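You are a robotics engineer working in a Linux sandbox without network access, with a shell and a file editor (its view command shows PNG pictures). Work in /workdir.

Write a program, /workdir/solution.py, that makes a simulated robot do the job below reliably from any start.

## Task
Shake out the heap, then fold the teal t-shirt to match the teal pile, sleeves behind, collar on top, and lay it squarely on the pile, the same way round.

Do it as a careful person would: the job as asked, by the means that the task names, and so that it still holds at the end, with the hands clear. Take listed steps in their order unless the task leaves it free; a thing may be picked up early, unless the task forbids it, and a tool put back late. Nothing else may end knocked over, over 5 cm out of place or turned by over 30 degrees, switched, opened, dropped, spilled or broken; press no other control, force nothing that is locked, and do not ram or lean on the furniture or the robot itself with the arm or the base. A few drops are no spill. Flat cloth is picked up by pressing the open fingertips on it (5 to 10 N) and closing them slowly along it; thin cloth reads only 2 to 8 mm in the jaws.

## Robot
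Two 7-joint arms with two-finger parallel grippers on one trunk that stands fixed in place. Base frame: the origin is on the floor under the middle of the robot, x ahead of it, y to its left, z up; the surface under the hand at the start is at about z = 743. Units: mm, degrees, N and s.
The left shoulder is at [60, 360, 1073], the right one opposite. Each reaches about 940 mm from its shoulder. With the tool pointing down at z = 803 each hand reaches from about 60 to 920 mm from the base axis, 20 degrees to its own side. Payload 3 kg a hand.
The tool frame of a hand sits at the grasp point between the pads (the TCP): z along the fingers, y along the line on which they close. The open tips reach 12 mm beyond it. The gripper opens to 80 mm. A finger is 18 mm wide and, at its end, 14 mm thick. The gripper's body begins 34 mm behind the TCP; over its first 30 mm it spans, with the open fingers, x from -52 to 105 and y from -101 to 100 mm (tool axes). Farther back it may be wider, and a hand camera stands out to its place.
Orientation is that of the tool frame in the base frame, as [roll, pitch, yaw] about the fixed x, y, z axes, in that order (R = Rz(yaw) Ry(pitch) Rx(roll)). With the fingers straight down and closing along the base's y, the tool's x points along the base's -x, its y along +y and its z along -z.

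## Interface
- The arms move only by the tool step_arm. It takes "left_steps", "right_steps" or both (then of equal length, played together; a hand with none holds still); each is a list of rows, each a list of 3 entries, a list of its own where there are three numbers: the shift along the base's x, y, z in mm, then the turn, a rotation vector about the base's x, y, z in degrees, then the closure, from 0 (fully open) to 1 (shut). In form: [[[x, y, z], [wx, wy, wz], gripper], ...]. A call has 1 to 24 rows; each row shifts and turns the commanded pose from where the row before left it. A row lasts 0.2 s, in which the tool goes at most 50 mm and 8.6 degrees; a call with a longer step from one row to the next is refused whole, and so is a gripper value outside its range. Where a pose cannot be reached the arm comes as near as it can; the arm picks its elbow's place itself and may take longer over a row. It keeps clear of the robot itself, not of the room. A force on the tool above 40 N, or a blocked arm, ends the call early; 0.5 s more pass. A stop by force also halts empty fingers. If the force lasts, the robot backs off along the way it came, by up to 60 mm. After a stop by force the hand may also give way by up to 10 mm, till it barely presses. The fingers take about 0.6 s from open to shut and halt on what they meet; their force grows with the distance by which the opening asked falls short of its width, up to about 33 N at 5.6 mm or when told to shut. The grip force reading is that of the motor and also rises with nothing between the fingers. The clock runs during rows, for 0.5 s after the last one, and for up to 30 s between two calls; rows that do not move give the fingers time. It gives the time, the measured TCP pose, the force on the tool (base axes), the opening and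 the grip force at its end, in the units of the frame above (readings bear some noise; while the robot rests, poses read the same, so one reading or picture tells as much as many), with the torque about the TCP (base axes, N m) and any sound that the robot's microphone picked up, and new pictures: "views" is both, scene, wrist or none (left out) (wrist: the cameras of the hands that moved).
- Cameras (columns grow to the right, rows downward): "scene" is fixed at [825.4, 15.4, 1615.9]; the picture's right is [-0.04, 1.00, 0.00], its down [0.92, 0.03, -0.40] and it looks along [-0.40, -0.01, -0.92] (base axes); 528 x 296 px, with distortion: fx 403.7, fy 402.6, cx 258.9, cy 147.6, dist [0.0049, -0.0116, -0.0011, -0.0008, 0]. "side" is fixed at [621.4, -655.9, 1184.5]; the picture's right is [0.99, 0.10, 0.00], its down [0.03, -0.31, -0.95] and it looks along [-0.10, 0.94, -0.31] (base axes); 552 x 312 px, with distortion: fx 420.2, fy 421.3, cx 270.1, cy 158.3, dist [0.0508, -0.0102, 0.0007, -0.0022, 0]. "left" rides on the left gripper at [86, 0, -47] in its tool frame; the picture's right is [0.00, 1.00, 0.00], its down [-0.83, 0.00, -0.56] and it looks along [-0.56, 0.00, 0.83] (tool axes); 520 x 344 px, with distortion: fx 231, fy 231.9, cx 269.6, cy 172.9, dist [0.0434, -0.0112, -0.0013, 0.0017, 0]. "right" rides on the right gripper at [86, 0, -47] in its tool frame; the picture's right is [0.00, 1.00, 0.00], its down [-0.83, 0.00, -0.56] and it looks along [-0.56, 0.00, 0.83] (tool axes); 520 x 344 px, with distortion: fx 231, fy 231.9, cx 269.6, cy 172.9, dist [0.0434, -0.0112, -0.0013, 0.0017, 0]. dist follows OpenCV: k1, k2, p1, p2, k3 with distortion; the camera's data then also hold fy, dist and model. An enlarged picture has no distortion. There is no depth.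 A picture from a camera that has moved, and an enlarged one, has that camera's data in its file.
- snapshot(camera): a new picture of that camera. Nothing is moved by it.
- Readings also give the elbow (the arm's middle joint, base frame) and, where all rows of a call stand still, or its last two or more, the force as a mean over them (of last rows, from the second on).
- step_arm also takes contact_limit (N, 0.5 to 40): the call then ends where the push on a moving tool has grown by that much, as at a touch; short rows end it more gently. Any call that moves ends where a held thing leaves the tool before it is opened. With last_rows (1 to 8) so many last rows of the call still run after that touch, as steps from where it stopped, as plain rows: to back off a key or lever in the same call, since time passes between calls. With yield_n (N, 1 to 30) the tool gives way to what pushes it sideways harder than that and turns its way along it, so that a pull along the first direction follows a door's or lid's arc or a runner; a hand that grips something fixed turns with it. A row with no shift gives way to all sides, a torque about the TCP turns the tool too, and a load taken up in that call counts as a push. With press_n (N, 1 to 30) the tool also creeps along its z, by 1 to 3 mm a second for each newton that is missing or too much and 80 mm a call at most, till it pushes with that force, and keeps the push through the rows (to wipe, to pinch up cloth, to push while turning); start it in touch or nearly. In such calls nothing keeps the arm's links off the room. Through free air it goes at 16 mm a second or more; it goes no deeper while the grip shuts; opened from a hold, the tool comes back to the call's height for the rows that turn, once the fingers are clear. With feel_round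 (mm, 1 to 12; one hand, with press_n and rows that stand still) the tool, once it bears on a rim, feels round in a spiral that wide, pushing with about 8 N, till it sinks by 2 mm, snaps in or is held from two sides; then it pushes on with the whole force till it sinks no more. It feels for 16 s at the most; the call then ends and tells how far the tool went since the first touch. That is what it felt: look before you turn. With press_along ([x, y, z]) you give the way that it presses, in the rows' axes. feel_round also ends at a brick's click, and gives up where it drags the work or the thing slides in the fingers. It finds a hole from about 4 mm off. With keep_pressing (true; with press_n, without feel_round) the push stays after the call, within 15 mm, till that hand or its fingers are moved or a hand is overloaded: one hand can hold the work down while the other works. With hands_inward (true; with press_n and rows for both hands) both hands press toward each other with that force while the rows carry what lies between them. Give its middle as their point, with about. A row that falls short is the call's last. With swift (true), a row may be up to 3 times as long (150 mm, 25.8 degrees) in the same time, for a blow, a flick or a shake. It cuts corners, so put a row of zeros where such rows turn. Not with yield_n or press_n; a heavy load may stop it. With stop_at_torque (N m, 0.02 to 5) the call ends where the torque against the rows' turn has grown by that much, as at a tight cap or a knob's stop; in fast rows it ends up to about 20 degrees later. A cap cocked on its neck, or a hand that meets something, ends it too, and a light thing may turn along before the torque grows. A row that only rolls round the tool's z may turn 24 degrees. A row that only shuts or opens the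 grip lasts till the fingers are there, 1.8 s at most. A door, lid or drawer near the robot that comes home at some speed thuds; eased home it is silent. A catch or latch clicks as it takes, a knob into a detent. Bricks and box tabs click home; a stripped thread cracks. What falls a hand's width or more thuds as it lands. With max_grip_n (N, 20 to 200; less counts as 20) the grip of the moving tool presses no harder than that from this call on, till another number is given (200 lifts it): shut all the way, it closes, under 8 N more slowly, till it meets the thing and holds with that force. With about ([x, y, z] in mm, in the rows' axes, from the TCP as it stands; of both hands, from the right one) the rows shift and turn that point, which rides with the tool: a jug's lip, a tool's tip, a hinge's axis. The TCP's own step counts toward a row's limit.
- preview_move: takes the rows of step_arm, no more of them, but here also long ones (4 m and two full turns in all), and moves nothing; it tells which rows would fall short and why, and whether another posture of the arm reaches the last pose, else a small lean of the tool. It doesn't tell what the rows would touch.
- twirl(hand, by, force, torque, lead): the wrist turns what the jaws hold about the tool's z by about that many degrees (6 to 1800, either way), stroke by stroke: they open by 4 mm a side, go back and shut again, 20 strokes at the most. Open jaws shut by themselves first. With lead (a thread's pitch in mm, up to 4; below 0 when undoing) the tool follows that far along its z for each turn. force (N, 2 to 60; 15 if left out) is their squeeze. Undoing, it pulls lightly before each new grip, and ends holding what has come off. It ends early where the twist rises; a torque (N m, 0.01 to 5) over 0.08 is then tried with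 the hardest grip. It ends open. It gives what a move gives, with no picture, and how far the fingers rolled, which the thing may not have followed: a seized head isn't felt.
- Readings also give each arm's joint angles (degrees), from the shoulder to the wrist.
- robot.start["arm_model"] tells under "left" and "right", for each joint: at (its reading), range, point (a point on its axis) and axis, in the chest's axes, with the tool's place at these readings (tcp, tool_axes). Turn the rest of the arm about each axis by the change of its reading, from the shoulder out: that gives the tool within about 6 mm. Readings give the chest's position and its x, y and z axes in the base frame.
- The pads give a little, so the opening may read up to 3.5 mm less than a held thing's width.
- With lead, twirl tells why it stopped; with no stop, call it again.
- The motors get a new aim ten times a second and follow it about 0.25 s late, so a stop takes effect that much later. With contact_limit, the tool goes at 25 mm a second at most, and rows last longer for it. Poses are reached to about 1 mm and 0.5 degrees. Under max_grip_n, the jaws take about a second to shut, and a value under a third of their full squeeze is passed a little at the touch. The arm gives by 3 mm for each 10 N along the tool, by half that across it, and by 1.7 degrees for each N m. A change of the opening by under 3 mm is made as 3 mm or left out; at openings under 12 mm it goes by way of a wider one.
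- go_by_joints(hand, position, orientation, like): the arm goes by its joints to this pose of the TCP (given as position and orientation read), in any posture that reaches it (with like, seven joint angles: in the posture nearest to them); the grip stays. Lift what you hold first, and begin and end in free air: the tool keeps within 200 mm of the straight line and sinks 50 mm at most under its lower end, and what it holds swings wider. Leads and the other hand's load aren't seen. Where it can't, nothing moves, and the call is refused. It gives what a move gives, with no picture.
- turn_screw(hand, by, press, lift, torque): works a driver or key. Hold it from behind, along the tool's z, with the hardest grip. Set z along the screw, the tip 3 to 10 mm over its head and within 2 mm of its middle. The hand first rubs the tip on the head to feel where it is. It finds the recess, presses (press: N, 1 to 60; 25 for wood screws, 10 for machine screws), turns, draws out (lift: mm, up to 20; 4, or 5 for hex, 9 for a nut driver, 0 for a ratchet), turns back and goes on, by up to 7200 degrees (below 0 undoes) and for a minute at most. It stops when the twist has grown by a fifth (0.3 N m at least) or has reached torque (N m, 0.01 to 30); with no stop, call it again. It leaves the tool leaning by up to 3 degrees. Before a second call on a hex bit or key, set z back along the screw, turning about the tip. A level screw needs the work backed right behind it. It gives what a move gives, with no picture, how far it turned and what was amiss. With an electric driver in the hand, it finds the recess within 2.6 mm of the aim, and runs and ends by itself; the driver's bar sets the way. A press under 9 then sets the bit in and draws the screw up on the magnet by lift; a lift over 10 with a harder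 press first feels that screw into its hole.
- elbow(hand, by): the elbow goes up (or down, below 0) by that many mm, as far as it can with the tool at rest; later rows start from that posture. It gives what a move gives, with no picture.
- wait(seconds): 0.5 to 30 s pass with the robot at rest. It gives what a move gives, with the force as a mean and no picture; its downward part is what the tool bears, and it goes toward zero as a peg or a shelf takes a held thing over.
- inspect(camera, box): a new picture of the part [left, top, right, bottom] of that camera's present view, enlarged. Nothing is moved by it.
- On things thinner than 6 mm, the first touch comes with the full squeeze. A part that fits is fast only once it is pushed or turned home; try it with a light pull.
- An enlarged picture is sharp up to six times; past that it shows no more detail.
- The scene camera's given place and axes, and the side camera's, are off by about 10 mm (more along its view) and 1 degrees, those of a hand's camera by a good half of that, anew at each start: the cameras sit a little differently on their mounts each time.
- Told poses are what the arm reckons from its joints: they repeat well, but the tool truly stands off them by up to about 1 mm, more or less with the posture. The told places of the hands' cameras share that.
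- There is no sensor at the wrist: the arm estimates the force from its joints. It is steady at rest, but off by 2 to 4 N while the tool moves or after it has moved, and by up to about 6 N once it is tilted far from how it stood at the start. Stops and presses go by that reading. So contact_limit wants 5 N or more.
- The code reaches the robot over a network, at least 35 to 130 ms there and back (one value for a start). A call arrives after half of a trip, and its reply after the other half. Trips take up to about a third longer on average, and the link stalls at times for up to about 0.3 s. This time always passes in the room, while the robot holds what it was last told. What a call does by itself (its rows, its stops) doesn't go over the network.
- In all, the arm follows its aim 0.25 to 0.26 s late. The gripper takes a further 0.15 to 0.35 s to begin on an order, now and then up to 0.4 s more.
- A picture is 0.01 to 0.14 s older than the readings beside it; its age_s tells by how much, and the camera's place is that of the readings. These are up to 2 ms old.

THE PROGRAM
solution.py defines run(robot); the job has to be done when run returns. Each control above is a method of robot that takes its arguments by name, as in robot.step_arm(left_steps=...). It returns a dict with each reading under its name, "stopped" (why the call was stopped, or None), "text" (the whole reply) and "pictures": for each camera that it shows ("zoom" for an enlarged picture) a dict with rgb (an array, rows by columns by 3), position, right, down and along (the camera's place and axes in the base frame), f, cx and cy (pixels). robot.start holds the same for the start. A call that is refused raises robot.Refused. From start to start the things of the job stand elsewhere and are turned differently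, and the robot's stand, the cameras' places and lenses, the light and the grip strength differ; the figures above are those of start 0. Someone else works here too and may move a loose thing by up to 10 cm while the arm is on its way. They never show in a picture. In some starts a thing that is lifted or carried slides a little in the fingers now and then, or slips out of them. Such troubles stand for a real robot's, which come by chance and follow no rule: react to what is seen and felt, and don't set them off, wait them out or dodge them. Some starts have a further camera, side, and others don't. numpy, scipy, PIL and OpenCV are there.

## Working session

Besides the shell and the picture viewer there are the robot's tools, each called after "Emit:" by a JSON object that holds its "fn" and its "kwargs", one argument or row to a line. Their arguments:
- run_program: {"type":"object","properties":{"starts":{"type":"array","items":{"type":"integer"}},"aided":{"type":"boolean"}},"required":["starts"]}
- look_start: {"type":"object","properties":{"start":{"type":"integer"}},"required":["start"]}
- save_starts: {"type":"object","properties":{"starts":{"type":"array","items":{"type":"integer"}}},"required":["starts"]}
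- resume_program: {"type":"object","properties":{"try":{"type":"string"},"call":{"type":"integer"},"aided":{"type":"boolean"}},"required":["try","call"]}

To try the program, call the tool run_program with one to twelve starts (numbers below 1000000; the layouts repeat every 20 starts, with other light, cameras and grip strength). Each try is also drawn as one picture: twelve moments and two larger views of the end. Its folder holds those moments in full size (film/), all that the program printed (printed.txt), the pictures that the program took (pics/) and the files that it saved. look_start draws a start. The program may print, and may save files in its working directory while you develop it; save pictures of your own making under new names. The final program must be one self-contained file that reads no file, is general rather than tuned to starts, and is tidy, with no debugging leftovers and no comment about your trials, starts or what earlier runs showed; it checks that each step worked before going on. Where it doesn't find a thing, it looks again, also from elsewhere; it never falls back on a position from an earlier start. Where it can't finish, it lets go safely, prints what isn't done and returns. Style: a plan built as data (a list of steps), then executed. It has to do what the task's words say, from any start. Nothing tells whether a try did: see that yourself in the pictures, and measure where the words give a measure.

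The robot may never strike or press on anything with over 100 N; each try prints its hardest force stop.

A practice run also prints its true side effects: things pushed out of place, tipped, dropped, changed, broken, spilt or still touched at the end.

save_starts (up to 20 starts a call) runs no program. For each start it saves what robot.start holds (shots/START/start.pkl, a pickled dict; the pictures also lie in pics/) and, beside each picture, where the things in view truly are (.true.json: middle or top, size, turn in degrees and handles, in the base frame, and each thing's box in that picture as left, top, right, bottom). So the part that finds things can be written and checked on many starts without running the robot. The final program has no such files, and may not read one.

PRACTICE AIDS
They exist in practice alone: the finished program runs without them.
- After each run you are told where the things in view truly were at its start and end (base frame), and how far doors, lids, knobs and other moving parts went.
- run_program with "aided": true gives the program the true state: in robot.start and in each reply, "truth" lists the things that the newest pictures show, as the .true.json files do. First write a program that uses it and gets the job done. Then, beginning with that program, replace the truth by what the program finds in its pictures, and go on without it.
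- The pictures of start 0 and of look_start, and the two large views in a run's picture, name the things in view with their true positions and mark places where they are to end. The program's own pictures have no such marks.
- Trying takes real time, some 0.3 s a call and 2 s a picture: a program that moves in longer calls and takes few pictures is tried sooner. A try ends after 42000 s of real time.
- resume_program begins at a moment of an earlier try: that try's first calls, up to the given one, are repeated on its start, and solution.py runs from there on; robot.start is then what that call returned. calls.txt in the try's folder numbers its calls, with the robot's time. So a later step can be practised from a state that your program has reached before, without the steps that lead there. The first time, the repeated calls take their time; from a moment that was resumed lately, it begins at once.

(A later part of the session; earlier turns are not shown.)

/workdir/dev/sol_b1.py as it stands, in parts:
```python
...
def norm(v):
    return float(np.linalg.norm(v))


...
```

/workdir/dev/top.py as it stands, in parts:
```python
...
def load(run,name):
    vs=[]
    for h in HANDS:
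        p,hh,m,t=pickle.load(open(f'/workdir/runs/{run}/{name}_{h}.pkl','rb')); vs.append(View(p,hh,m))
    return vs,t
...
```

View /workdir/v/z.png

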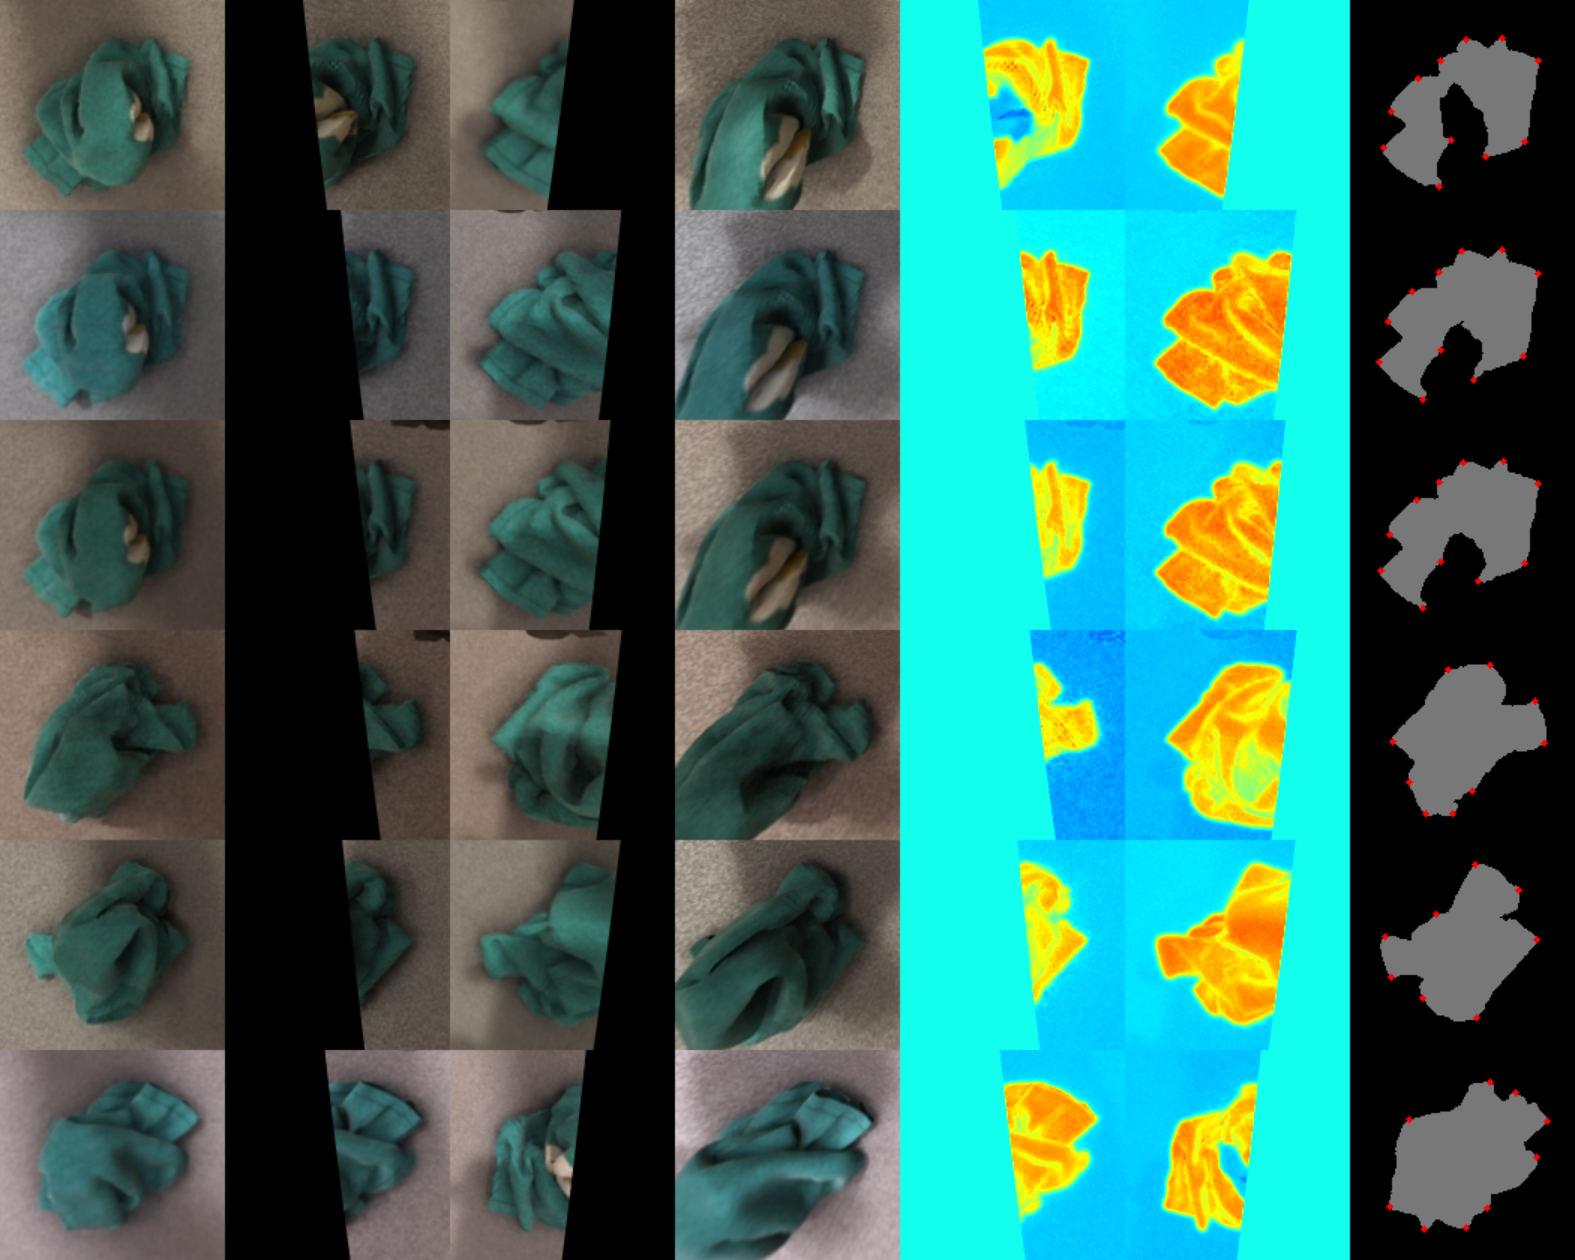

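```bash
cd /workdir; python3 - <<'E'
import json,glob,numpy as np,math
for s in range(20):
    T=[]
    for f in glob.glob(f'shots/{s}/pics/*.true.json'):
        t=json.load(open(f)); T+= t if isinstance(t,list) else t.get('things',t.get('truth',[]))
    P=[t for t in T if t['name'].startswith('folded')]
    if s==0: print(P[:1])
    if not P: print(s,'none'); continue
    p=max(P,key=lambda t:t['centre'][2]); c=np.array(p['centre'][:2]); th=math.radians(p.get('yaw',p.get('turn',0))+90)
    d=np.array([math.cos(th),math.sin(th)]); w=np.array([-d[1],d[0]])
    f=lambda a,b:round(np.linalg.norm(c+a*d+b*w-[60,-360]))
    print(s,c,round(math.degrees(th)),'a:',f(88,-78),'b-touch:',f(114,-78),'i-touch',f(55,-78),'near',f(-100,-78))
E
python3 -c "
import pickle;s=pickle.load(open('/workdir/shots/4/start.pkl','rb'));import pprint;pprint.pprint(s['arm_model']['right'],width=170)"
```

```text
[{'name': 'folded teal t-shirt', 'centre': [617.0, 334.0, 771.0], 'size': [189.0, 229.0, 21.0], 'yaw': -65.0, 'tilt': 0, 'foot_top_z': [761.0, 782.0], 'box': [262, 175, 360, 214]}]
0 [617. 334.] 25 a: 941 b-touch: 965 i-touch 910 near 766
1 [609. 280.] -5 a: 839 b-touch: 857 i-touch 817 near 722
2 [647. 292.] 24 a: 932 b-touch: 957 i-touch 901 near 755
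3 [591. 284.] -9 a: 820 b-touch: 837 i-touch 800 near 718
4 [643. 288.] 0 a: 880 b-touch: 900 i-touch 856 near 747
5 [659. 283.] -3 a: 883 b-touch: 903 i-touch 859 near 755
6 [620. 288.] -13 a: 836 b-touch: 852 i-touch 818 near 743
7 [635. 302.] 14 a: 911 b-touch: 934 i-touch 882 near 750
8 [618. 276.] 21 a: 894 b-touch: 919 i-touch 864 near 722
9 [655. 375.] -6 a: 935 b-touch: 952 i-touch 914 near 827
10 [633. 301.] 4 a: 889 b-touch: 910 i-touch 864 near 749
11 [634. 294.] -5 a: 867 b-touch: 886 i-touch 845 near 749
12 [597. 290.] -26 a: 795 b-touch: 804 i-touch 783 near 748
13 [613. 334.] -20 a: 848 b-touch: 860 i-touch 834 near 785
14 [637. 336.] -22 a: 863 b-touch: 874 i-touch 850 near 803
15 [645. 332.] 15 a: 941 b-touch: 964 i-touch 912 near 780
16 [597. 308.] -13 a: 833 b-touch: 848 i-touch 815 near 745
17 [620. 356.] -11 a: 887 b-touch: 902 i-touch 869 near 796
18 [590. 361.] 4 a: 900 b-touch: 919 i-touch 876 near 771
19 [605. 318.] 23 a: 917 b-touch: 942 i-touch 887 near 745
{'at': [3.06, -14.58, 4.62, 140.95, 1.45, 53.6, 6.63],
 'axis': [[0.0, 0.0, 1.0],
          [-0.0533, 0.9986, 0.0],
          [-0.2515, -0.0134, 0.9678],
          [-0.1311, 0.9912, -0.0203],
          [0.7995, 0.0936, -0.5934],
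          [-0.1162, 0.9932, 0.0001],
          [0.0, 0.0001, -1.0]],
 'point': [[60.0, -360.0, 0.0],
           [60.0, -360.0, 0.0],
           [-19.5, -364.2, 305.8],
           [59.7, -353.4, 326.5],
           [415.0, -309.7, 165.1],
           [415.0, -309.7, 165.1],
           [502.4, -299.4, 58.0]],
 'range': [[-164.0, 164.0], [-99.0, 99.0], [-164.0, 164.0], [6.0, 174.0], [-164.0, 164.0], [-33.0, 179.0], [-209.0, 119.0]],
 'slides': [False, False, False, False, False, False, False],
 'tcp': [502.4, -299.4, -42.0],
 'tool_axes': [[-1.0, -0.0007, 0.0], [-0.0007, 1.0, 0.0001], [0.0, 0.0001, -1.0]]}
```

```bash
cd /workdir; ls -la . dev runs tmp | head -150; wc -l dev/*.py
```

```text
.:
total 44
drwxr-xr-x  9 agent agent 4096 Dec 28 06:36 .
drwxr-xr-x 22 root  root  4096 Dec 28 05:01 ..
drwxr-xr-x  2 agent agent 4096 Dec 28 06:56 dev
-rw-r--r--  1 agent agent    0 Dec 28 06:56 log.txt
drwxr-xr-x  2 agent agent 4096 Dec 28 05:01 pics
drwxr-xr-x 54 agent agent 4096 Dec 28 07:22 runs
-rw-r--r--  1 agent agent  776 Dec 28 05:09 sheet0.py
drwxr-xr-x 22 agent agent 4096 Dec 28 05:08 shots
-rw-r--r--  1 agent agent 1600 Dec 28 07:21 solution.py
drwxr-xr-x  3 agent agent 4096 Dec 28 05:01 start0
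drwxr-xr-x  2 agent agent 4096 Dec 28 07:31 tmp
drwxr-xr-x  2 agent agent 4096 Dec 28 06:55 v

dev:
total 120
drwxr-xr-x 2 agent agent  4096 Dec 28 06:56 .
drwxr-xr-x 9 agent agent  4096 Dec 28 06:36 ..
-rw-r--r-- 1 agent agent  6717 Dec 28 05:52 b1.py
-rw-r--r-- 1 agent agent  7463 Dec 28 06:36 b2.py
-rw-r--r-- 1 agent agent  8318 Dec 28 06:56 b3.py
-rw-r--r-- 1 agent agent  2338 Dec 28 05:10 base.py
-rw-r--r-- 1 agent agent  4130 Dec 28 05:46 cal0.py
-rw-r--r-- 1 agent agent 14372 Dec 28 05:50 core.py
-rw-r--r-- 1 agent agent  1704 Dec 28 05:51 dbg.py
-rw-r--r-- 1 agent agent   949 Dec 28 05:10 e1.py
-rw-r--r-- 1 agent agent  2897 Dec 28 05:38 e2.py
-rw-r--r-- 1 agent agent   395 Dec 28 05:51 ids.py
-rw-r--r-- 1 agent agent  1985 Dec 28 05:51 mock.py
-rw-r--r-- 1 agent agent 23188 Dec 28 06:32 sol_b1.py
-rw-r--r-- 1 agent agent  1784 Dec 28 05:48 t1.py
-rw-r--r-- 1 agent agent  1039 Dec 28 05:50 t2.py
-rw-r--r-- 1 agent agent  1179 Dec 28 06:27 top.py

runs:
total 216
drwxr-xr-x 54 agent agent 4096 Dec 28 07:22 .
drwxr-xr-x  9 agent agent 4096 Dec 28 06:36 ..
drwxr-xr-x  4 agent agent 4096 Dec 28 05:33 002_start0
drwxr-xr-x  4 agent agent 4096 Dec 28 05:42 003_start0
drwxr-xr-x  4 agent agent 4096 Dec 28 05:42 003_start1
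drwxr-xr-x  4 agent agent 4096 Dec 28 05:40 003_start12
drwxr-xr-x  4 agent agent 4096 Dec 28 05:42 003_start13
drwxr-xr-x  4 agent agent 4096 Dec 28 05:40 003_start17
drwxr-xr-x  4 agent agent 4096 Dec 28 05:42 003_start18
drwxr-xr-x  4 agent agent 4096 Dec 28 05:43 003_start2
drwxr-xr-x  4 agent agent 4096 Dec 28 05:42 003_start3
drwxr-xr-x  4 agent agent 4096 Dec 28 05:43 003_start4
drwxr-xr-x  4 agent agent 4096 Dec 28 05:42 003_start5
drwxr-xr-x  4 agent agent 4096 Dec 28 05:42 003_start7
drwxr-xr-x  4 agent agent 4096 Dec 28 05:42 003_start9
drwxr-xr-x  4 agent agent 4096 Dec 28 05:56 004_start0
drwxr-xr-x  4 agent agent 4096 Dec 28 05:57 004_start1
drwxr-xr-x  4 agent agent 4096 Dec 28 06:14 004_start10
drwxr-xr-x  4 agent agent 4096 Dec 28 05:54 004_start13
drwxr-xr-x  4 agent agent 4096 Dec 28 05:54 004_start18
drwxr-xr-x  4 agent agent 4096 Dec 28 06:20 004_start2
drwxr-xr-x  4 agent agent 4096 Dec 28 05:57 004_start3
drwxr-xr-x  4 agent agent 4096 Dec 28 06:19 004_start4
drwxr-xr-x  4 agent agent 4096 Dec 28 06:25 004_start5
drwxr-xr-x  4 agent agent 4096 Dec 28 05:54 004_start7
drwxr-xr-x  4 agent agent 4096 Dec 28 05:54 004_start8
drwxr-xr-x  4 agent agent 4096 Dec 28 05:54 004_start9
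drwxr-xr-x  4 agent agent 4096 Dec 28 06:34 005_start4
drwxr-xr-x  4 agent agent 4096 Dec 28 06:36 006_start5
drwxr-xr-x  4 agent agent 4096 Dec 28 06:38 007_start11
drwxr-xr-x  4 agent agent 4096 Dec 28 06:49 007_start12
drwxr-xr-x  4 agent agent 4096 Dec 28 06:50 007_start13
drwxr-xr-x  4 agent agent 4096 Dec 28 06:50 007_start15
drwxr-xr-x  4 agent agent 4096 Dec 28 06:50 007_start17
drwxr-xr-x  4 agent agent 4096 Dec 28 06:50 007_start18
drwxr-xr-x  4 agent agent 4096 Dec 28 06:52 007_start19
drwxr-xr-x  4 agent agent 4096 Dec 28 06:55 007_start2
drwxr-xr-x  4 agent agent 4096 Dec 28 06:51 007_start4
drwxr-xr-x  4 agent agent 4096 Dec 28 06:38 007_start7
drwxr-xr-x  4 agent agent 4096 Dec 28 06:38 007_start8
drwxr-xr-x  4 agent agent 4096 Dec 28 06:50 007_start9
drwxr-xr-x  4 agent agent 4096 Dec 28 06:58 008_start10
drwxr-xr-x  4 agent agent 4096 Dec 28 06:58 008_start11
drwxr-xr-x  4 agent agent 4096 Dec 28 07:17 008_start12
drwxr-xr-x  4 agent agent 4096 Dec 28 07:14 008_start13
drwxr-xr-x  4 agent agent 4096 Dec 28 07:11 008_start15
drwxr-xr-x  4 agent agent 4096 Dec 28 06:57 008_start18
drwxr-xr-x  4 agent agent 4096 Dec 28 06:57 008_start19
drwxr-xr-x  4 agent agent 4096 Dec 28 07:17 008_start4
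drwxr-xr-x  4 agent agent 4096 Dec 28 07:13 008_start5
drwxr-xr-x  4 agent agent 4096 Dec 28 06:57 008_start7
drwxr-xr-x  4 agent agent 4096 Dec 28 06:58 008_start8
drwxr-xr-x  4 agent agent 4096 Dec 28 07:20 008_start9
drwxr-xr-x  4 agent agent 4096 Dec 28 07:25 009_start4

tmp:
total 5300
drwxr-xr-x 2 agent agent   4096 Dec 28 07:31 .
drwxr-xr-x 9 agent agent   4096 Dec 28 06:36 ..
-rw-r--r-- 1 agent agent 538270 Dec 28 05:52 a_left.pkl
-rw-r--r-- 1 agent agent 538271 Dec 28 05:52 a_right.pkl
-rw-r--r-- 1 agent agent 538270 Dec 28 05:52 b_left.pkl
-rw-r--r-- 1 agent agent 538271 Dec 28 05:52 b_right.pkl
-rw-r--r-- 1 agent agent   1050 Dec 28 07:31 k.py
-rw-r--r-- 1 agent agent   2226 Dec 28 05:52 log.txt
-rw-r--r-- 1 agent agent    864 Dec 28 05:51 m.py
-rw-r--r-- 1 agent agent 537825 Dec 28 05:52 s0_left.pkl
-rw-r--r-- 1 agent agent 537826 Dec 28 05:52 s0_right.pkl
-rw-r--r-- 1 agent agent 538117 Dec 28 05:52 s1_left.pkl
-rw-r--r-- 1 agent agent 538118 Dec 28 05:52 s1_right.pkl
-rw-r--r-- 1 agent agent 538117 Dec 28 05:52 s2_left.pkl
-rw-r--r-- 1 agent agent 538118 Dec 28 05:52 s2_right.pkl
  110 dev/b1.py
  116 dev/b2.py
  131 dev/b3.py
   46 dev/base.py
   79 dev/cal0.py
  354 dev/core.py
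   31 dev/dbg.py
   15 dev/e1.py
   41 dev/e2.py
    1 dev/ids.py
   32 dev/mock.py
  496 dev/sol_b1.py
   33 dev/t1.py
   21 dev/t2.py
   25 dev/top.py
 1531 total
```

```bash
cd /workdir; cat dev/core.py
```

```text
import itertools
import math
from dataclasses import dataclass, replace

import cv2
import numpy as np
from scipy import ndimage
from scipy.optimize import least_squares
from scipy.spatial.transform import Rotation

HANDS = ("left", "right")
SIDE = {"left": 1.0, "right": -1.0}
TABLE_Z = 743.0
TIP = 12.0
CELL = 2.0
GRID_X = np.arange(220.0, 1060.0, CELL)
GRID_Y = np.arange(-560.0, 640.0, CELL)
GRID = np.stack(np.meshgrid(GRID_X, GRID_Y, indexing="ij"), -1)
DOWN = np.diag([-1.0, 1.0, -1.0])


def vec(*values):
    return np.array(values, float)


def unit(v):
    return np.asarray(v, float) / max(np.linalg.norm(v), 1e-9)


def norm(v):
    return float(np.linalg.norm(v))


def heading(v):
    return math.degrees(math.atan2(v[1], v[0]))


def towards(angle):
    return vec(math.cos(math.radians(angle)), math.sin(math.radians(angle)))


def across(v):
    return vec(-v[1], v[0])


def wrap(angle, middle=0.0, period=360.0):
    return middle + (angle - middle + period / 2) % period - period / 2


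def at(xy, z):
    return vec(xy[0], xy[1], z)


def cell_of(xy):
    return (np.asarray(xy) - GRID[0, 0]) / CELL


def sample(image, xy):
    cells = cell_of(xy)
    return ndimage.map_coordinates(image, [cells[..., 0], cells[..., 1]], order=1, mode="nearest")


def disc(radius):
    size = 2 * int(round(radius / CELL)) + 1
    return cv2.getStructuringElement(cv2.MORPH_ELLIPSE, (size, size))


# ---------------------------------------------------------------- arms

@dataclass(frozen=True)
class Pose:
    """A hand's TCP, its turn about the vertical, its body's lean (degrees, in x and y) and jaw gap."""
    p: np.ndarray
    yaw: float = 0.0
    lean: tuple = (0.0, 0.0)
    gap: float = 80.0

    def matrix(self):
        tilt = Rotation.from_rotvec([-self.lean[1], self.lean[0], 0], degrees=True)
        return (tilt * Rotation.from_euler("z", self.yaw, degrees=True)).as_matrix() @ DOWN

    def blend(self, other, t):
        lean = np.array(self.lean) * (1 - t) + np.array(other.lean) * t
        return Pose(self.p * (1 - t) + other.p * t, self.yaw * (1 - t) + other.yaw * t,
                    tuple(lean), self.gap * (1 - t) + other.gap * t)

    def moved(self, *shift):
        return replace(self, p=self.p + vec(*shift))


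HAND_BALLS = np.array([[0, 0, -8, 26], [-8, -64, -66, 44], [-8, -20, -66, 44], [-8, 20, -66, 44],
                       [-8, 64, -66, 44], [78, 0, -58, 36], [0, 0, -135, 52], [0, 0, -195, 58],
                       [0, 0, -250, 58]], float)
HAND_CORNERS = np.array([[x, y, -34] for x, y in
                         [(-52, 0), (-35, -101), (-35, 101), (35, -101), (35, 101), (105, -25), (105, 25)]], float)


def shoulder(hand):
    return vec(60, 360 * SIDE[hand], 1073)


def wrist(hand, pose):
    axis = pose.matrix()[:, 2]
    back = pose.p - 207 * axis
    home = shoulder(hand) - back
    return back + 88 * unit(home - axis * (home @ axis))


def stretch_of(hand, pose):
    return norm(wrist(hand, pose) - shoulder(hand))


def within_reach(hand, pose, limit=700.0):
    """The same pose, leant towards the shoulder as far as it takes to reach it."""
    home = unit((shoulder(hand) - pose.p)[:2])
    for extra in range(0, 70, 3):
        tried = replace(pose, lean=tuple(np.array(pose.lean) + extra * home))
        if stretch_of(hand, tried) <= limit:
            break
    return tried


def yaw_room(hand, pose):
    """Degrees left to the last wrist joint before its stop."""
    bearing = heading((pose.p - shoulder(hand))[:2])
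    return 160 - abs(pose.yaw - bearing + 45 * SIDE[hand])


def arm_balls(hand, pose):
    joint, root = wrist(hand, pose), shoulder(hand)
    span = min(norm(joint - root), 719.0)
    line = unit(joint - root)
    along = (326.6 ** 2 - 392.8 ** 2 + span ** 2) / (2 * span)
    elbow = root + along * line + math.sqrt(max(326.6 ** 2 - along ** 2, 0)) * unit(vec(0, 0, 1) - line * line[2])
    links = [joint + (elbow - joint) * t for t in np.linspace(0, 1, 6)] + [(elbow + root) / 2]
    centres = np.vstack([pose.p + HAND_BALLS[:, :3] @ pose.matrix().T, links])
    return centres, np.r_[HAND_BALLS[:, 3], np.full(len(links), 65.0)]


def clearance(poses):
    (a, ra), (b, rb) = (arm_balls(hand, poses[hand]) for hand in HANDS)
    return float((np.linalg.norm(a[:, None] - b, axis=2) - ra[:, None] - rb).min())


class Arms:
    """Plays lists of waypoints, each {hand: Pose}, as rows of step_arm."""

    def __init__(self, robot):
        self.robot = robot
        self.reply = robot.start
        self.pose = {hand: self.measured(hand, 0.0, self.opening(hand)) for hand in HANDS}

    def opening(self, hand):
        return float(self.reply[hand + "_opening"])

    def force(self, hand):
        return np.array(self.reply[hand + "_force"], float)

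    def measured(self, hand, near_yaw, gap):
        matrix = Rotation.from_euler("xyz", self.reply[hand + "_orientation"], degrees=True).as_matrix()
        up = -matrix[:, 2]
        lean = unit(up[:2]) * math.degrees(math.acos(min(up[2], 1.0)))
        level = Pose(vec(0, 0, 0), 0.0, tuple(lean)).matrix() @ DOWN
        turn = level.T @ matrix @ DOWN
        return Pose(np.array(self.reply[hand + "_position"], float), wrap(heading(turn[:2, 0]), near_yaw),
                    tuple(lean), gap)

    def rows_between(self, start, goal, step, turn):
        count = goal.get("rows", 1)
        for hand in HANDS:
            if hand in goal:
                a, b = start[hand], goal[hand]
                angle = math.hypot(b.yaw - a.yaw, norm(np.subtract(b.lean, a.lean)))
                count = max(count, math.ceil(norm(b.p - a.p) / goal.get("step", step)), math.ceil(angle / turn))
        return [{hand: start[hand].blend(goal.get(hand, start[hand]), (i + 1) / count) for hand in HANDS}
                for i in range(count)]

    def go(self, *waypoints, step=48.0, **options):
        """Returns why the motion was stopped, or None."""
        hands = [hand for hand in HANDS if any(hand in point for point in waypoints)]
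        path = [dict(self.pose)]
        for point in waypoints:
            path += self.rows_between(path[-1], point, step, 22.0 if options.get("swift") else 8.0)
        path = path[1:]
        calls = math.ceil(len(path) / 24)
        size = math.ceil(len(path) / calls)
        for first in range(0, len(path), size):
            stopped = self.play(hands, path[first:first + size], options)
            if stopped:
                return stopped
        return None

    def play(self, hands, path, options):
        most, most_turn = (149.0, 25.5) if options.get("swift") else (49.8, 8.5)
        steps = {}
        for hand in hands:
            place, matrix, rows = self.pose[hand].p, self.pose[hand].matrix(), []
            for poses in path:
                shift = poses[hand].p - place
                turn = Rotation.from_matrix(poses[hand].matrix() @ matrix.T).as_rotvec(degrees=True)
                shift, turn = shift * min(1, most / max(norm(shift), 1e-9)), turn * min(1, most_turn / max(norm(turn), 1e-9))
                place, matrix = place + shift, Rotation.from_rotvec(turn, degrees=True).as_matrix() @ matrix
                rows.append([shift.round(3).tolist(), turn.round(4).tolist(),
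                             float(np.clip(1 - poses[hand].gap / 80, 0, 1))])
            steps[hand + "_steps"] = rows
        self.send(**steps, **options)
        stopped = self.reply["stopped"]
        for hand in hands:
            told = path[-1][hand]
            found = self.measured(hand, self.pose[hand].yaw if stopped and abs(told.yaw - self.pose[hand].yaw) < 90
                                  else (told.yaw + self.pose[hand].yaw) / 2 if stopped else told.yaw, told.gap)
            astray = stopped or "press_n" in options or norm(found.p - told.p) > 4
            self.pose[hand] = found if astray else told.blend(found, 0.4)
        return stopped

    def send(self, **arguments):
        self.reply = self.robot.step_arm(**arguments)


# ---------------------------------------------------------------- cameras

class View:
    """One picture of a hand camera, with the camera's corrected place."""

    def __init__(self, picture, hand, mount):
        self.rgb, self.hand = picture["rgb"], hand
        self.told_place = np.array(picture["position"], float)
        axes = np.array([picture["right"], picture["down"], picture["along"]], float).T
        self.told_axes = Rotation.from_matrix(axes).as_matrix()
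        self.lens = np.array([[picture["f"], 0, picture["cx"]],
                              [0, picture.get("fy", picture["f"]), picture["cy"]], [0, 0, 1]], float)
        self.dist = np.array(picture.get("dist", np.zeros(5)), float)
        self.remount(mount)

    def remount(self, mount):
        self.place = self.told_place + self.told_axes @ mount[:3]
        self.axes = self.told_axes @ Rotation.from_rotvec(mount[3:], degrees=True).as_matrix()

    def project(self, points):
        local = (points - self.place) @ self.axes
        x, y = np.moveaxis(local[..., :2] / np.maximum(local[..., 2:], 1e-3), -1, 0)
        k1, k2, p1, p2, k3 = self.dist
        r = np.minimum(x * x + y * y, 3.0)
        gain = 1 + r * (k1 + r * (k2 + r * k3))
        u = x * gain + 2 * p1 * x * y + p2 * (r + 2 * x * x)
        v = y * gain + 2 * p2 * x * y + p1 * (r + 2 * y * y)
        return np.stack([u * self.lens[0, 0] + self.lens[0, 2], v * self.lens[1, 1] + self.lens[1, 2]], -1)

    def directions(self, pixels):
        flat = cv2.undistortPoints(np.asarray(pixels, float).reshape(-1, 1, 2), self.lens, self.dist).reshape(-1, 2)
        rays = np.c_[flat, np.ones(len(flat))]
        return rays / np.linalg.norm(rays, axis=1, keepdims=True)

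    def unhidden(self):
        """The part of the picture that the hand's own open fingers leave free."""
        rows, columns = np.indices(self.rgb.shape[:2])
        x, y = (columns - self.lens[0, 2]) / self.lens[0, 0], (rows - self.lens[1, 2]) / self.lens[1, 1]
        return ~((y > 0.24) & (abs(x) > 0.27) & (abs(x) < 0.72 + 1.2 * (y - 0.24)))

    def from_above(self, image, z, outside=0):
        pixels = self.project(np.dstack([GRID, np.full(GRID.shape[:2], z)])).astype(np.float32)
        return cv2.remap(image, pixels[..., 0], pixels[..., 1], cv2.INTER_LINEAR, borderValue=outside)

    def tealness(self):
        rgb = self.rgb.astype(np.float32)
        return (rgb[..., 1] - rgb[..., 0]) / (rgb[..., 1] + rgb[..., 0] + 20)


def fit_mounts(views):
    """How each camera sits on its hand: rays to the same feature have to meet."""
    sift = cv2.SIFT_create(1200, contrastThreshold=0.015)
    features = []
    for view in views:
        points, looks = sift.detectAndCompute(cv2.cvtColor(view.rgb, cv2.COLOR_RGB2GRAY), view.unhidden().astype(np.uint8))
        if len(points) > 10:
            features.append((view, view.directions([point.pt for point in points]), looks))
    pairs = []
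    for (a, rays_a, looks_a), (b, rays_b, looks_b) in itertools.combinations(features, 2):
        good = [m for m, n in cv2.BFMatcher().knnMatch(looks_a, looks_b, k=2) if m.distance < 0.75 * n.distance]
        if len(good) > 3:
            pairs.append((a, b, rays_a[[m.queryIdx for m in good]], rays_b[[m.trainIdx for m in good]]))

    def meetings(mounts):
        for view in views:
            view.remount(mounts.reshape(2, 6)[HANDS.index(view.hand)])
        gaps, heights = [], []
        for a, b, rays_a, rays_b in pairs:
            rays_a, rays_b, base = rays_a @ a.axes.T, rays_b @ b.axes.T, b.place - a.place
            normal = np.cross(rays_a, rays_b)
            size = np.linalg.norm(normal, axis=1) + 1e-9
            gaps.append(normal @ base / size)
            heights.append(a.place[2] + rays_a[:, 2] * (np.cross(base, rays_b) * normal).sum(1) / size ** 2)
        return np.concatenate(gaps), np.concatenate(heights)

    mounts, spread = np.zeros(12), np.tile([5, 5, 8, 0.5, 0.5, 0.5], 2)
    for gate in (20, 6, 3) if pairs else ():
        gaps, heights = meetings(mounts)
        keep = (abs(gaps) < gate) & (abs(heights - TABLE_Z - 40) < 110)
        mounts = least_squares(lambda m: np.r_[meetings(m)[0][keep], m / spread], mounts, loss="soft_l1").x
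    for view in views:
        view.remount(mounts.reshape(2, 6)[HANDS.index(view.hand)])
    return dict(zip(HANDS, mounts.reshape(2, 6)))


def teal_map(views, z):
    """Cells of the plane at height z that every camera which sees them finds covered with teal cloth."""
    seen = np.zeros(GRID.shape[:2], bool)
    covered = np.ones(GRID.shape[:2], bool)
    for view in views:
        teal = view.tealness()
        inside = ndimage.binary_fill_holes(teal > 0.08)
        teal = np.where(inside, np.maximum(teal, 0.12), teal).astype(np.float32)
        free = view.from_above(view.unhidden().astype(np.float32), z) > 0.99
        covered &= ~free | (view.from_above(teal, z) > 0.08)
        seen |= free
    return cv2.morphologyEx((covered & seen).astype(np.uint8), cv2.MORPH_OPEN, disc(2)).astype(bool)


def blobs(mask, least_area=4000):
    labels, count = ndimage.label(mask)
    found = [ndimage.binary_fill_holes(labels == i) for i in range(1, count + 1)
             if (labels == i).sum() * CELL ** 2 > least_area]
    return sorted(found, key=np.sum, reverse=True)


def outline(mask):
    contours, _ = cv2.findContours(mask.astype(np.uint8), cv2.RETR_EXTERNAL, cv2.CHAIN_APPROX_NONE)
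    cells = max(contours, key=len)[:, 0]
    return GRID[cells[:, 1], cells[:, 0]]


@dataclass
class Tip:
    """A corner of an outline: where it is, which way it points, and the share of cloth round it."""
    xy: np.ndarray
    out: np.ndarray
    filled: float


def tips_of(mask, radius=26.0):
    kernel = disc(radius).astype(np.float32)
    kernel /= kernel.sum()
    image = mask.astype(np.float32)
    edge = outline(mask)
    share = cv2.filter2D(image, -1, kernel)
    filled = sample(share, edge)
    middle = np.stack([sample(cv2.filter2D(image * GRID[..., i].astype(np.float32), -1, kernel), edge)
                       for i in range(2)], -1) / filled[:, None]
    sharpest = ndimage.minimum_filter1d(filled, 25, mode="wrap")
    found = []
    for i in np.flatnonzero((filled <= sharpest) & (filled < 0.45)):
        if all(norm(edge[i] - tip.xy) > 15 for tip in found):
            found.append(Tip(edge[i], unit(edge[i] - middle[i]), float(filled[i])))
    return found
```

```bash
cd /workdir; cat dev/dbg.py dev/ids.py dev/mock.py tmp/m.py dev/top.py
```

```text
import time, pickle, traceback
T0=time.time()
LOG=open('log.txt','w')
def log(*a): print(*a,file=LOG,flush=True)
def layout(robot):
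    p=robot.start['left_position']; return min(IDS,key=lambda s:abs(IDS[s][0]-p[0])+abs(IDS[s][1]-p[1]))
class Late(BaseException): pass
NCALL=[0]
def shirt_truth(reply):
    return next((t for t in reply.get('truth') or [] if t['name']=='teal t-shirt'),None)
def note(reply,tag):
    st=(reply['stopped'] or '')[:90]
    f=lambda h:'%s %s F%s o%.1f'%(h[0],[round(v) if i<2 else v for i,v in enumerate(reply[h+'_position'])],reply[h+'_force'],reply[h+'_opening'])
    log('[%d %5.0fs %6.1f] %s | %s | %s %s'%(NCALL[0],time.time()-T0,reply['time_s'],tag,f('left'),f('right'),st))
    t=shirt_truth(reply)
    if t: log('      T',[[int(v) for v in c] for c in t['own_corners']+[t['neck']]],'open',t['lies_open'],'top',t['top_z'])
class Spy:
    def __init__(s,robot,limit): s.r=robot; s.start=robot.start; s.Refused=robot.Refused; s.limit=limit
    def __getattr__(s,name):
        fn=getattr(s.r,name)
        def call(**kw):
            if time.time()-T0>s.limit: raise Late()
            if name=='step_arm': kw.setdefault('views','both')
            NCALL[0]+=1
            r=fn(**kw)
            if name in('step_arm','wait'):
                who=[f.name for f in traceback.extract_stack()[:-1] if f.name not in('go','play','send','run','call','main','<module>','_run_code','_run_module_as_main','run_path','_run_module_code')][-2:]
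                n=len(kw.get('left_steps') or kw.get('right_steps') or [])
                note(r,'/'.join(who)+' n%d '%n+' '.join(k for k in kw if k not in('left_steps','right_steps','views')))
            return r
        return call
IDS={0: [451.0, 258.6], 1: [641.4, 240.7], 2: [484.7, 213.3], 3: [521.0, 139.7], 4: [529.3, 174.9], 5: [572.3, 273.9], 6: [549.4, 181.4], 7: [466.6, 219.1], 8: [581.9, 191.4], 9: [609.5, 333.9], 10: [628.6, 228.0], 11: [613.4, 276.7], 12: [531.3, 174.1], 13: [629.0, 203.6], 14: [561.5, 152.4], 15: [504.7, 233.3], 16: [583.5, 281.8], 17: [508.5, 297.4], 18: [525.9, 129.9], 19: [549.4, 193.0]}
"""Kinematic stand-in without cloth: checks rows, reach and clearances."""
import pickle,numpy as np,sys,runpy
from scipy.spatial.transform import Rotation as Rot
class Refused(Exception): pass
class Mock:
    Refused=Refused
    def __init__(s,start,G,pics):
        s.start=pickle.load(open(f'/workdir/shots/{start}/start.pkl','rb')); s.G=G; s.pics=pics; s.n=0
        s.r={k:v for k,v in s.start.items() if k!='pictures'}
        s.start['truth']=pics(0,'left')[1]
    def step_arm(s,**kw):
        G=s.G; r=s.r=dict(s.r); n=len(kw.get('left_steps') or kw.get('right_steps')); assert 1<=n<=24
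        k=3 if kw.get('swift') else 1; worst=[1e9,0,1e9]
        for i in range(n):
            for h in ('left','right'):
                if h+'_steps' not in kw: continue
                d,w,g=kw[h+'_steps'][i]; assert np.linalg.norm(d)<=50*k and np.linalg.norm(w)<=8.6*k and 0<=g<=1
                r[h+'_position']=(np.array(r[h+'_position'])+d).round(2).tolist()
                r[h+'_orientation']=(Rot.from_rotvec(w,degrees=True)*Rot.from_euler('xyz',r[h+'_orientation'],degrees=True)).as_euler('xyz',degrees=True).tolist()
                r[h+'_opening']=max(80*(1-g),3)
            a=G['Arms'].__new__(G['Arms']); a.reply=r
            s.yaw=getattr(s,'yaw',{'left':0,'right':0})
            ps={h:a.measured(h,s.yaw[h],0) for h in ('left','right')}; s.yaw={h:ps[h].yaw for h in ps}
            worst=[min(worst[0],G['clearance'](ps)),max(worst[1],*[G['stretch_of'](h,ps[h]) for h in ps]),min(worst[2],*[G['yaw_room'](h,ps[h]) for h in ps])]
        r['time_s']+=0.2*n+0.65; r['stopped']=None
        if worst[0]<15 or worst[1]>712 or worst[2]<0: print('WARN t=%.1f clear %.0f reach %.0f yawroom %.0f'%(r['time_s'],*worst))
        return r
    def snapshot(s,camera):
        p,t=s.pics(s.n//2,camera); s.n+=1
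        return dict(s.r,pictures={camera:p},truth=t)
    def inspect(s,**kw): return s.r
    def wait(s,seconds): s.r=dict(s.r,time_s=s.r['time_s']+seconds); return s.r
import sys; sys.path.insert(0,'/workdir/dev')
from mock import *
import importlib.util
for s in (0,1,3,4,9,2,13,5,7,18):
    sp=importlib.util.spec_from_file_location('sol','/workdir/solution.py'); m=importlib.util.module_from_spec(sp); sys.modules['sol']=m; sp.loader.exec_module(m); G=vars(m)
    def pics(i,h):
        q=pickle.load(open(f'/workdir/runs/003_start{s}/v{min(i,3)}_{h}.pkl','rb')); t=q['truth']
        if i>=3: t=[dict(name='teal t-shirt',own_corners=[[760,40,744],[760,-270,744],[380,140,744],[380,-360,744]],neck=[320,-110,744],lies_open=.9,top_z=750)]
        return q,t
    r=Mock(s,G,pics); G['run'](r); print(s,r.r['time_s'])
    print([l[:330] for l in open("log.txt") if l.startswith("{") and "Pose" in l][0].replace("np.float64","").replace("array",""))
    if 'Traceback' in open('log.txt').read(): print(open('log.txt').read()[-800:])
import sys,pickle; sys.path.insert(0,'/workdir/dev')
from core import *
def load(run,name):
    vs=[]
    for h in HANDS:
        p,hh,m,t=pickle.load(open(f'/workdir/runs/{run}/{name}_{h}.pkl','rb')); vs.append(View(p,hh,m))
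    return vs,t
def topview(vs,t,z=746,k=1.5):
    im=np.zeros(GRID.shape[:2]+(3,),np.uint8)
    for v in vs[::-1]:
        f=v.from_above(v.unhidden().astype(np.float32),z)>0.99
        im[f]=v.from_above(v.rgb,z)[f]
    im=cv2.resize(im[:,:,::-1],None,fx=k,fy=k)
    px=lambda xy:tuple(int(round(v*k+(k-1)/2)) for v in cell_of(xy)[::-1])
    for q in t or []:
        if q['name']=='teal t-shirt':
            for n,p in zip(['H1','H2','S1','S2','N'],q['own_corners']+[q['neck']]):
                cv2.circle(im,px(p[:2]),2,(0,0,255),-1); cv2.putText(im,n,px(p[:2]),0,0.4,(255,255,255),1)
    return im,px
if __name__=='__main__':
    ims=[]
    for a in sys.argv[1:]:
        r,n=a.split(':'); im,_=topview(*load(r,n)); im=im[:520,60:640].copy(); cv2.putText(im,a,(5,510),0,0.5,(0,0,255),1); ims.append(im)
    while len(ims)%2: ims.append(ims[0]*0)
    cv2.imwrite('/workdir/v/t.png',np.vstack([np.hstack(ims[i:i+2]) for i in range(0,len(ims),2)]))
```

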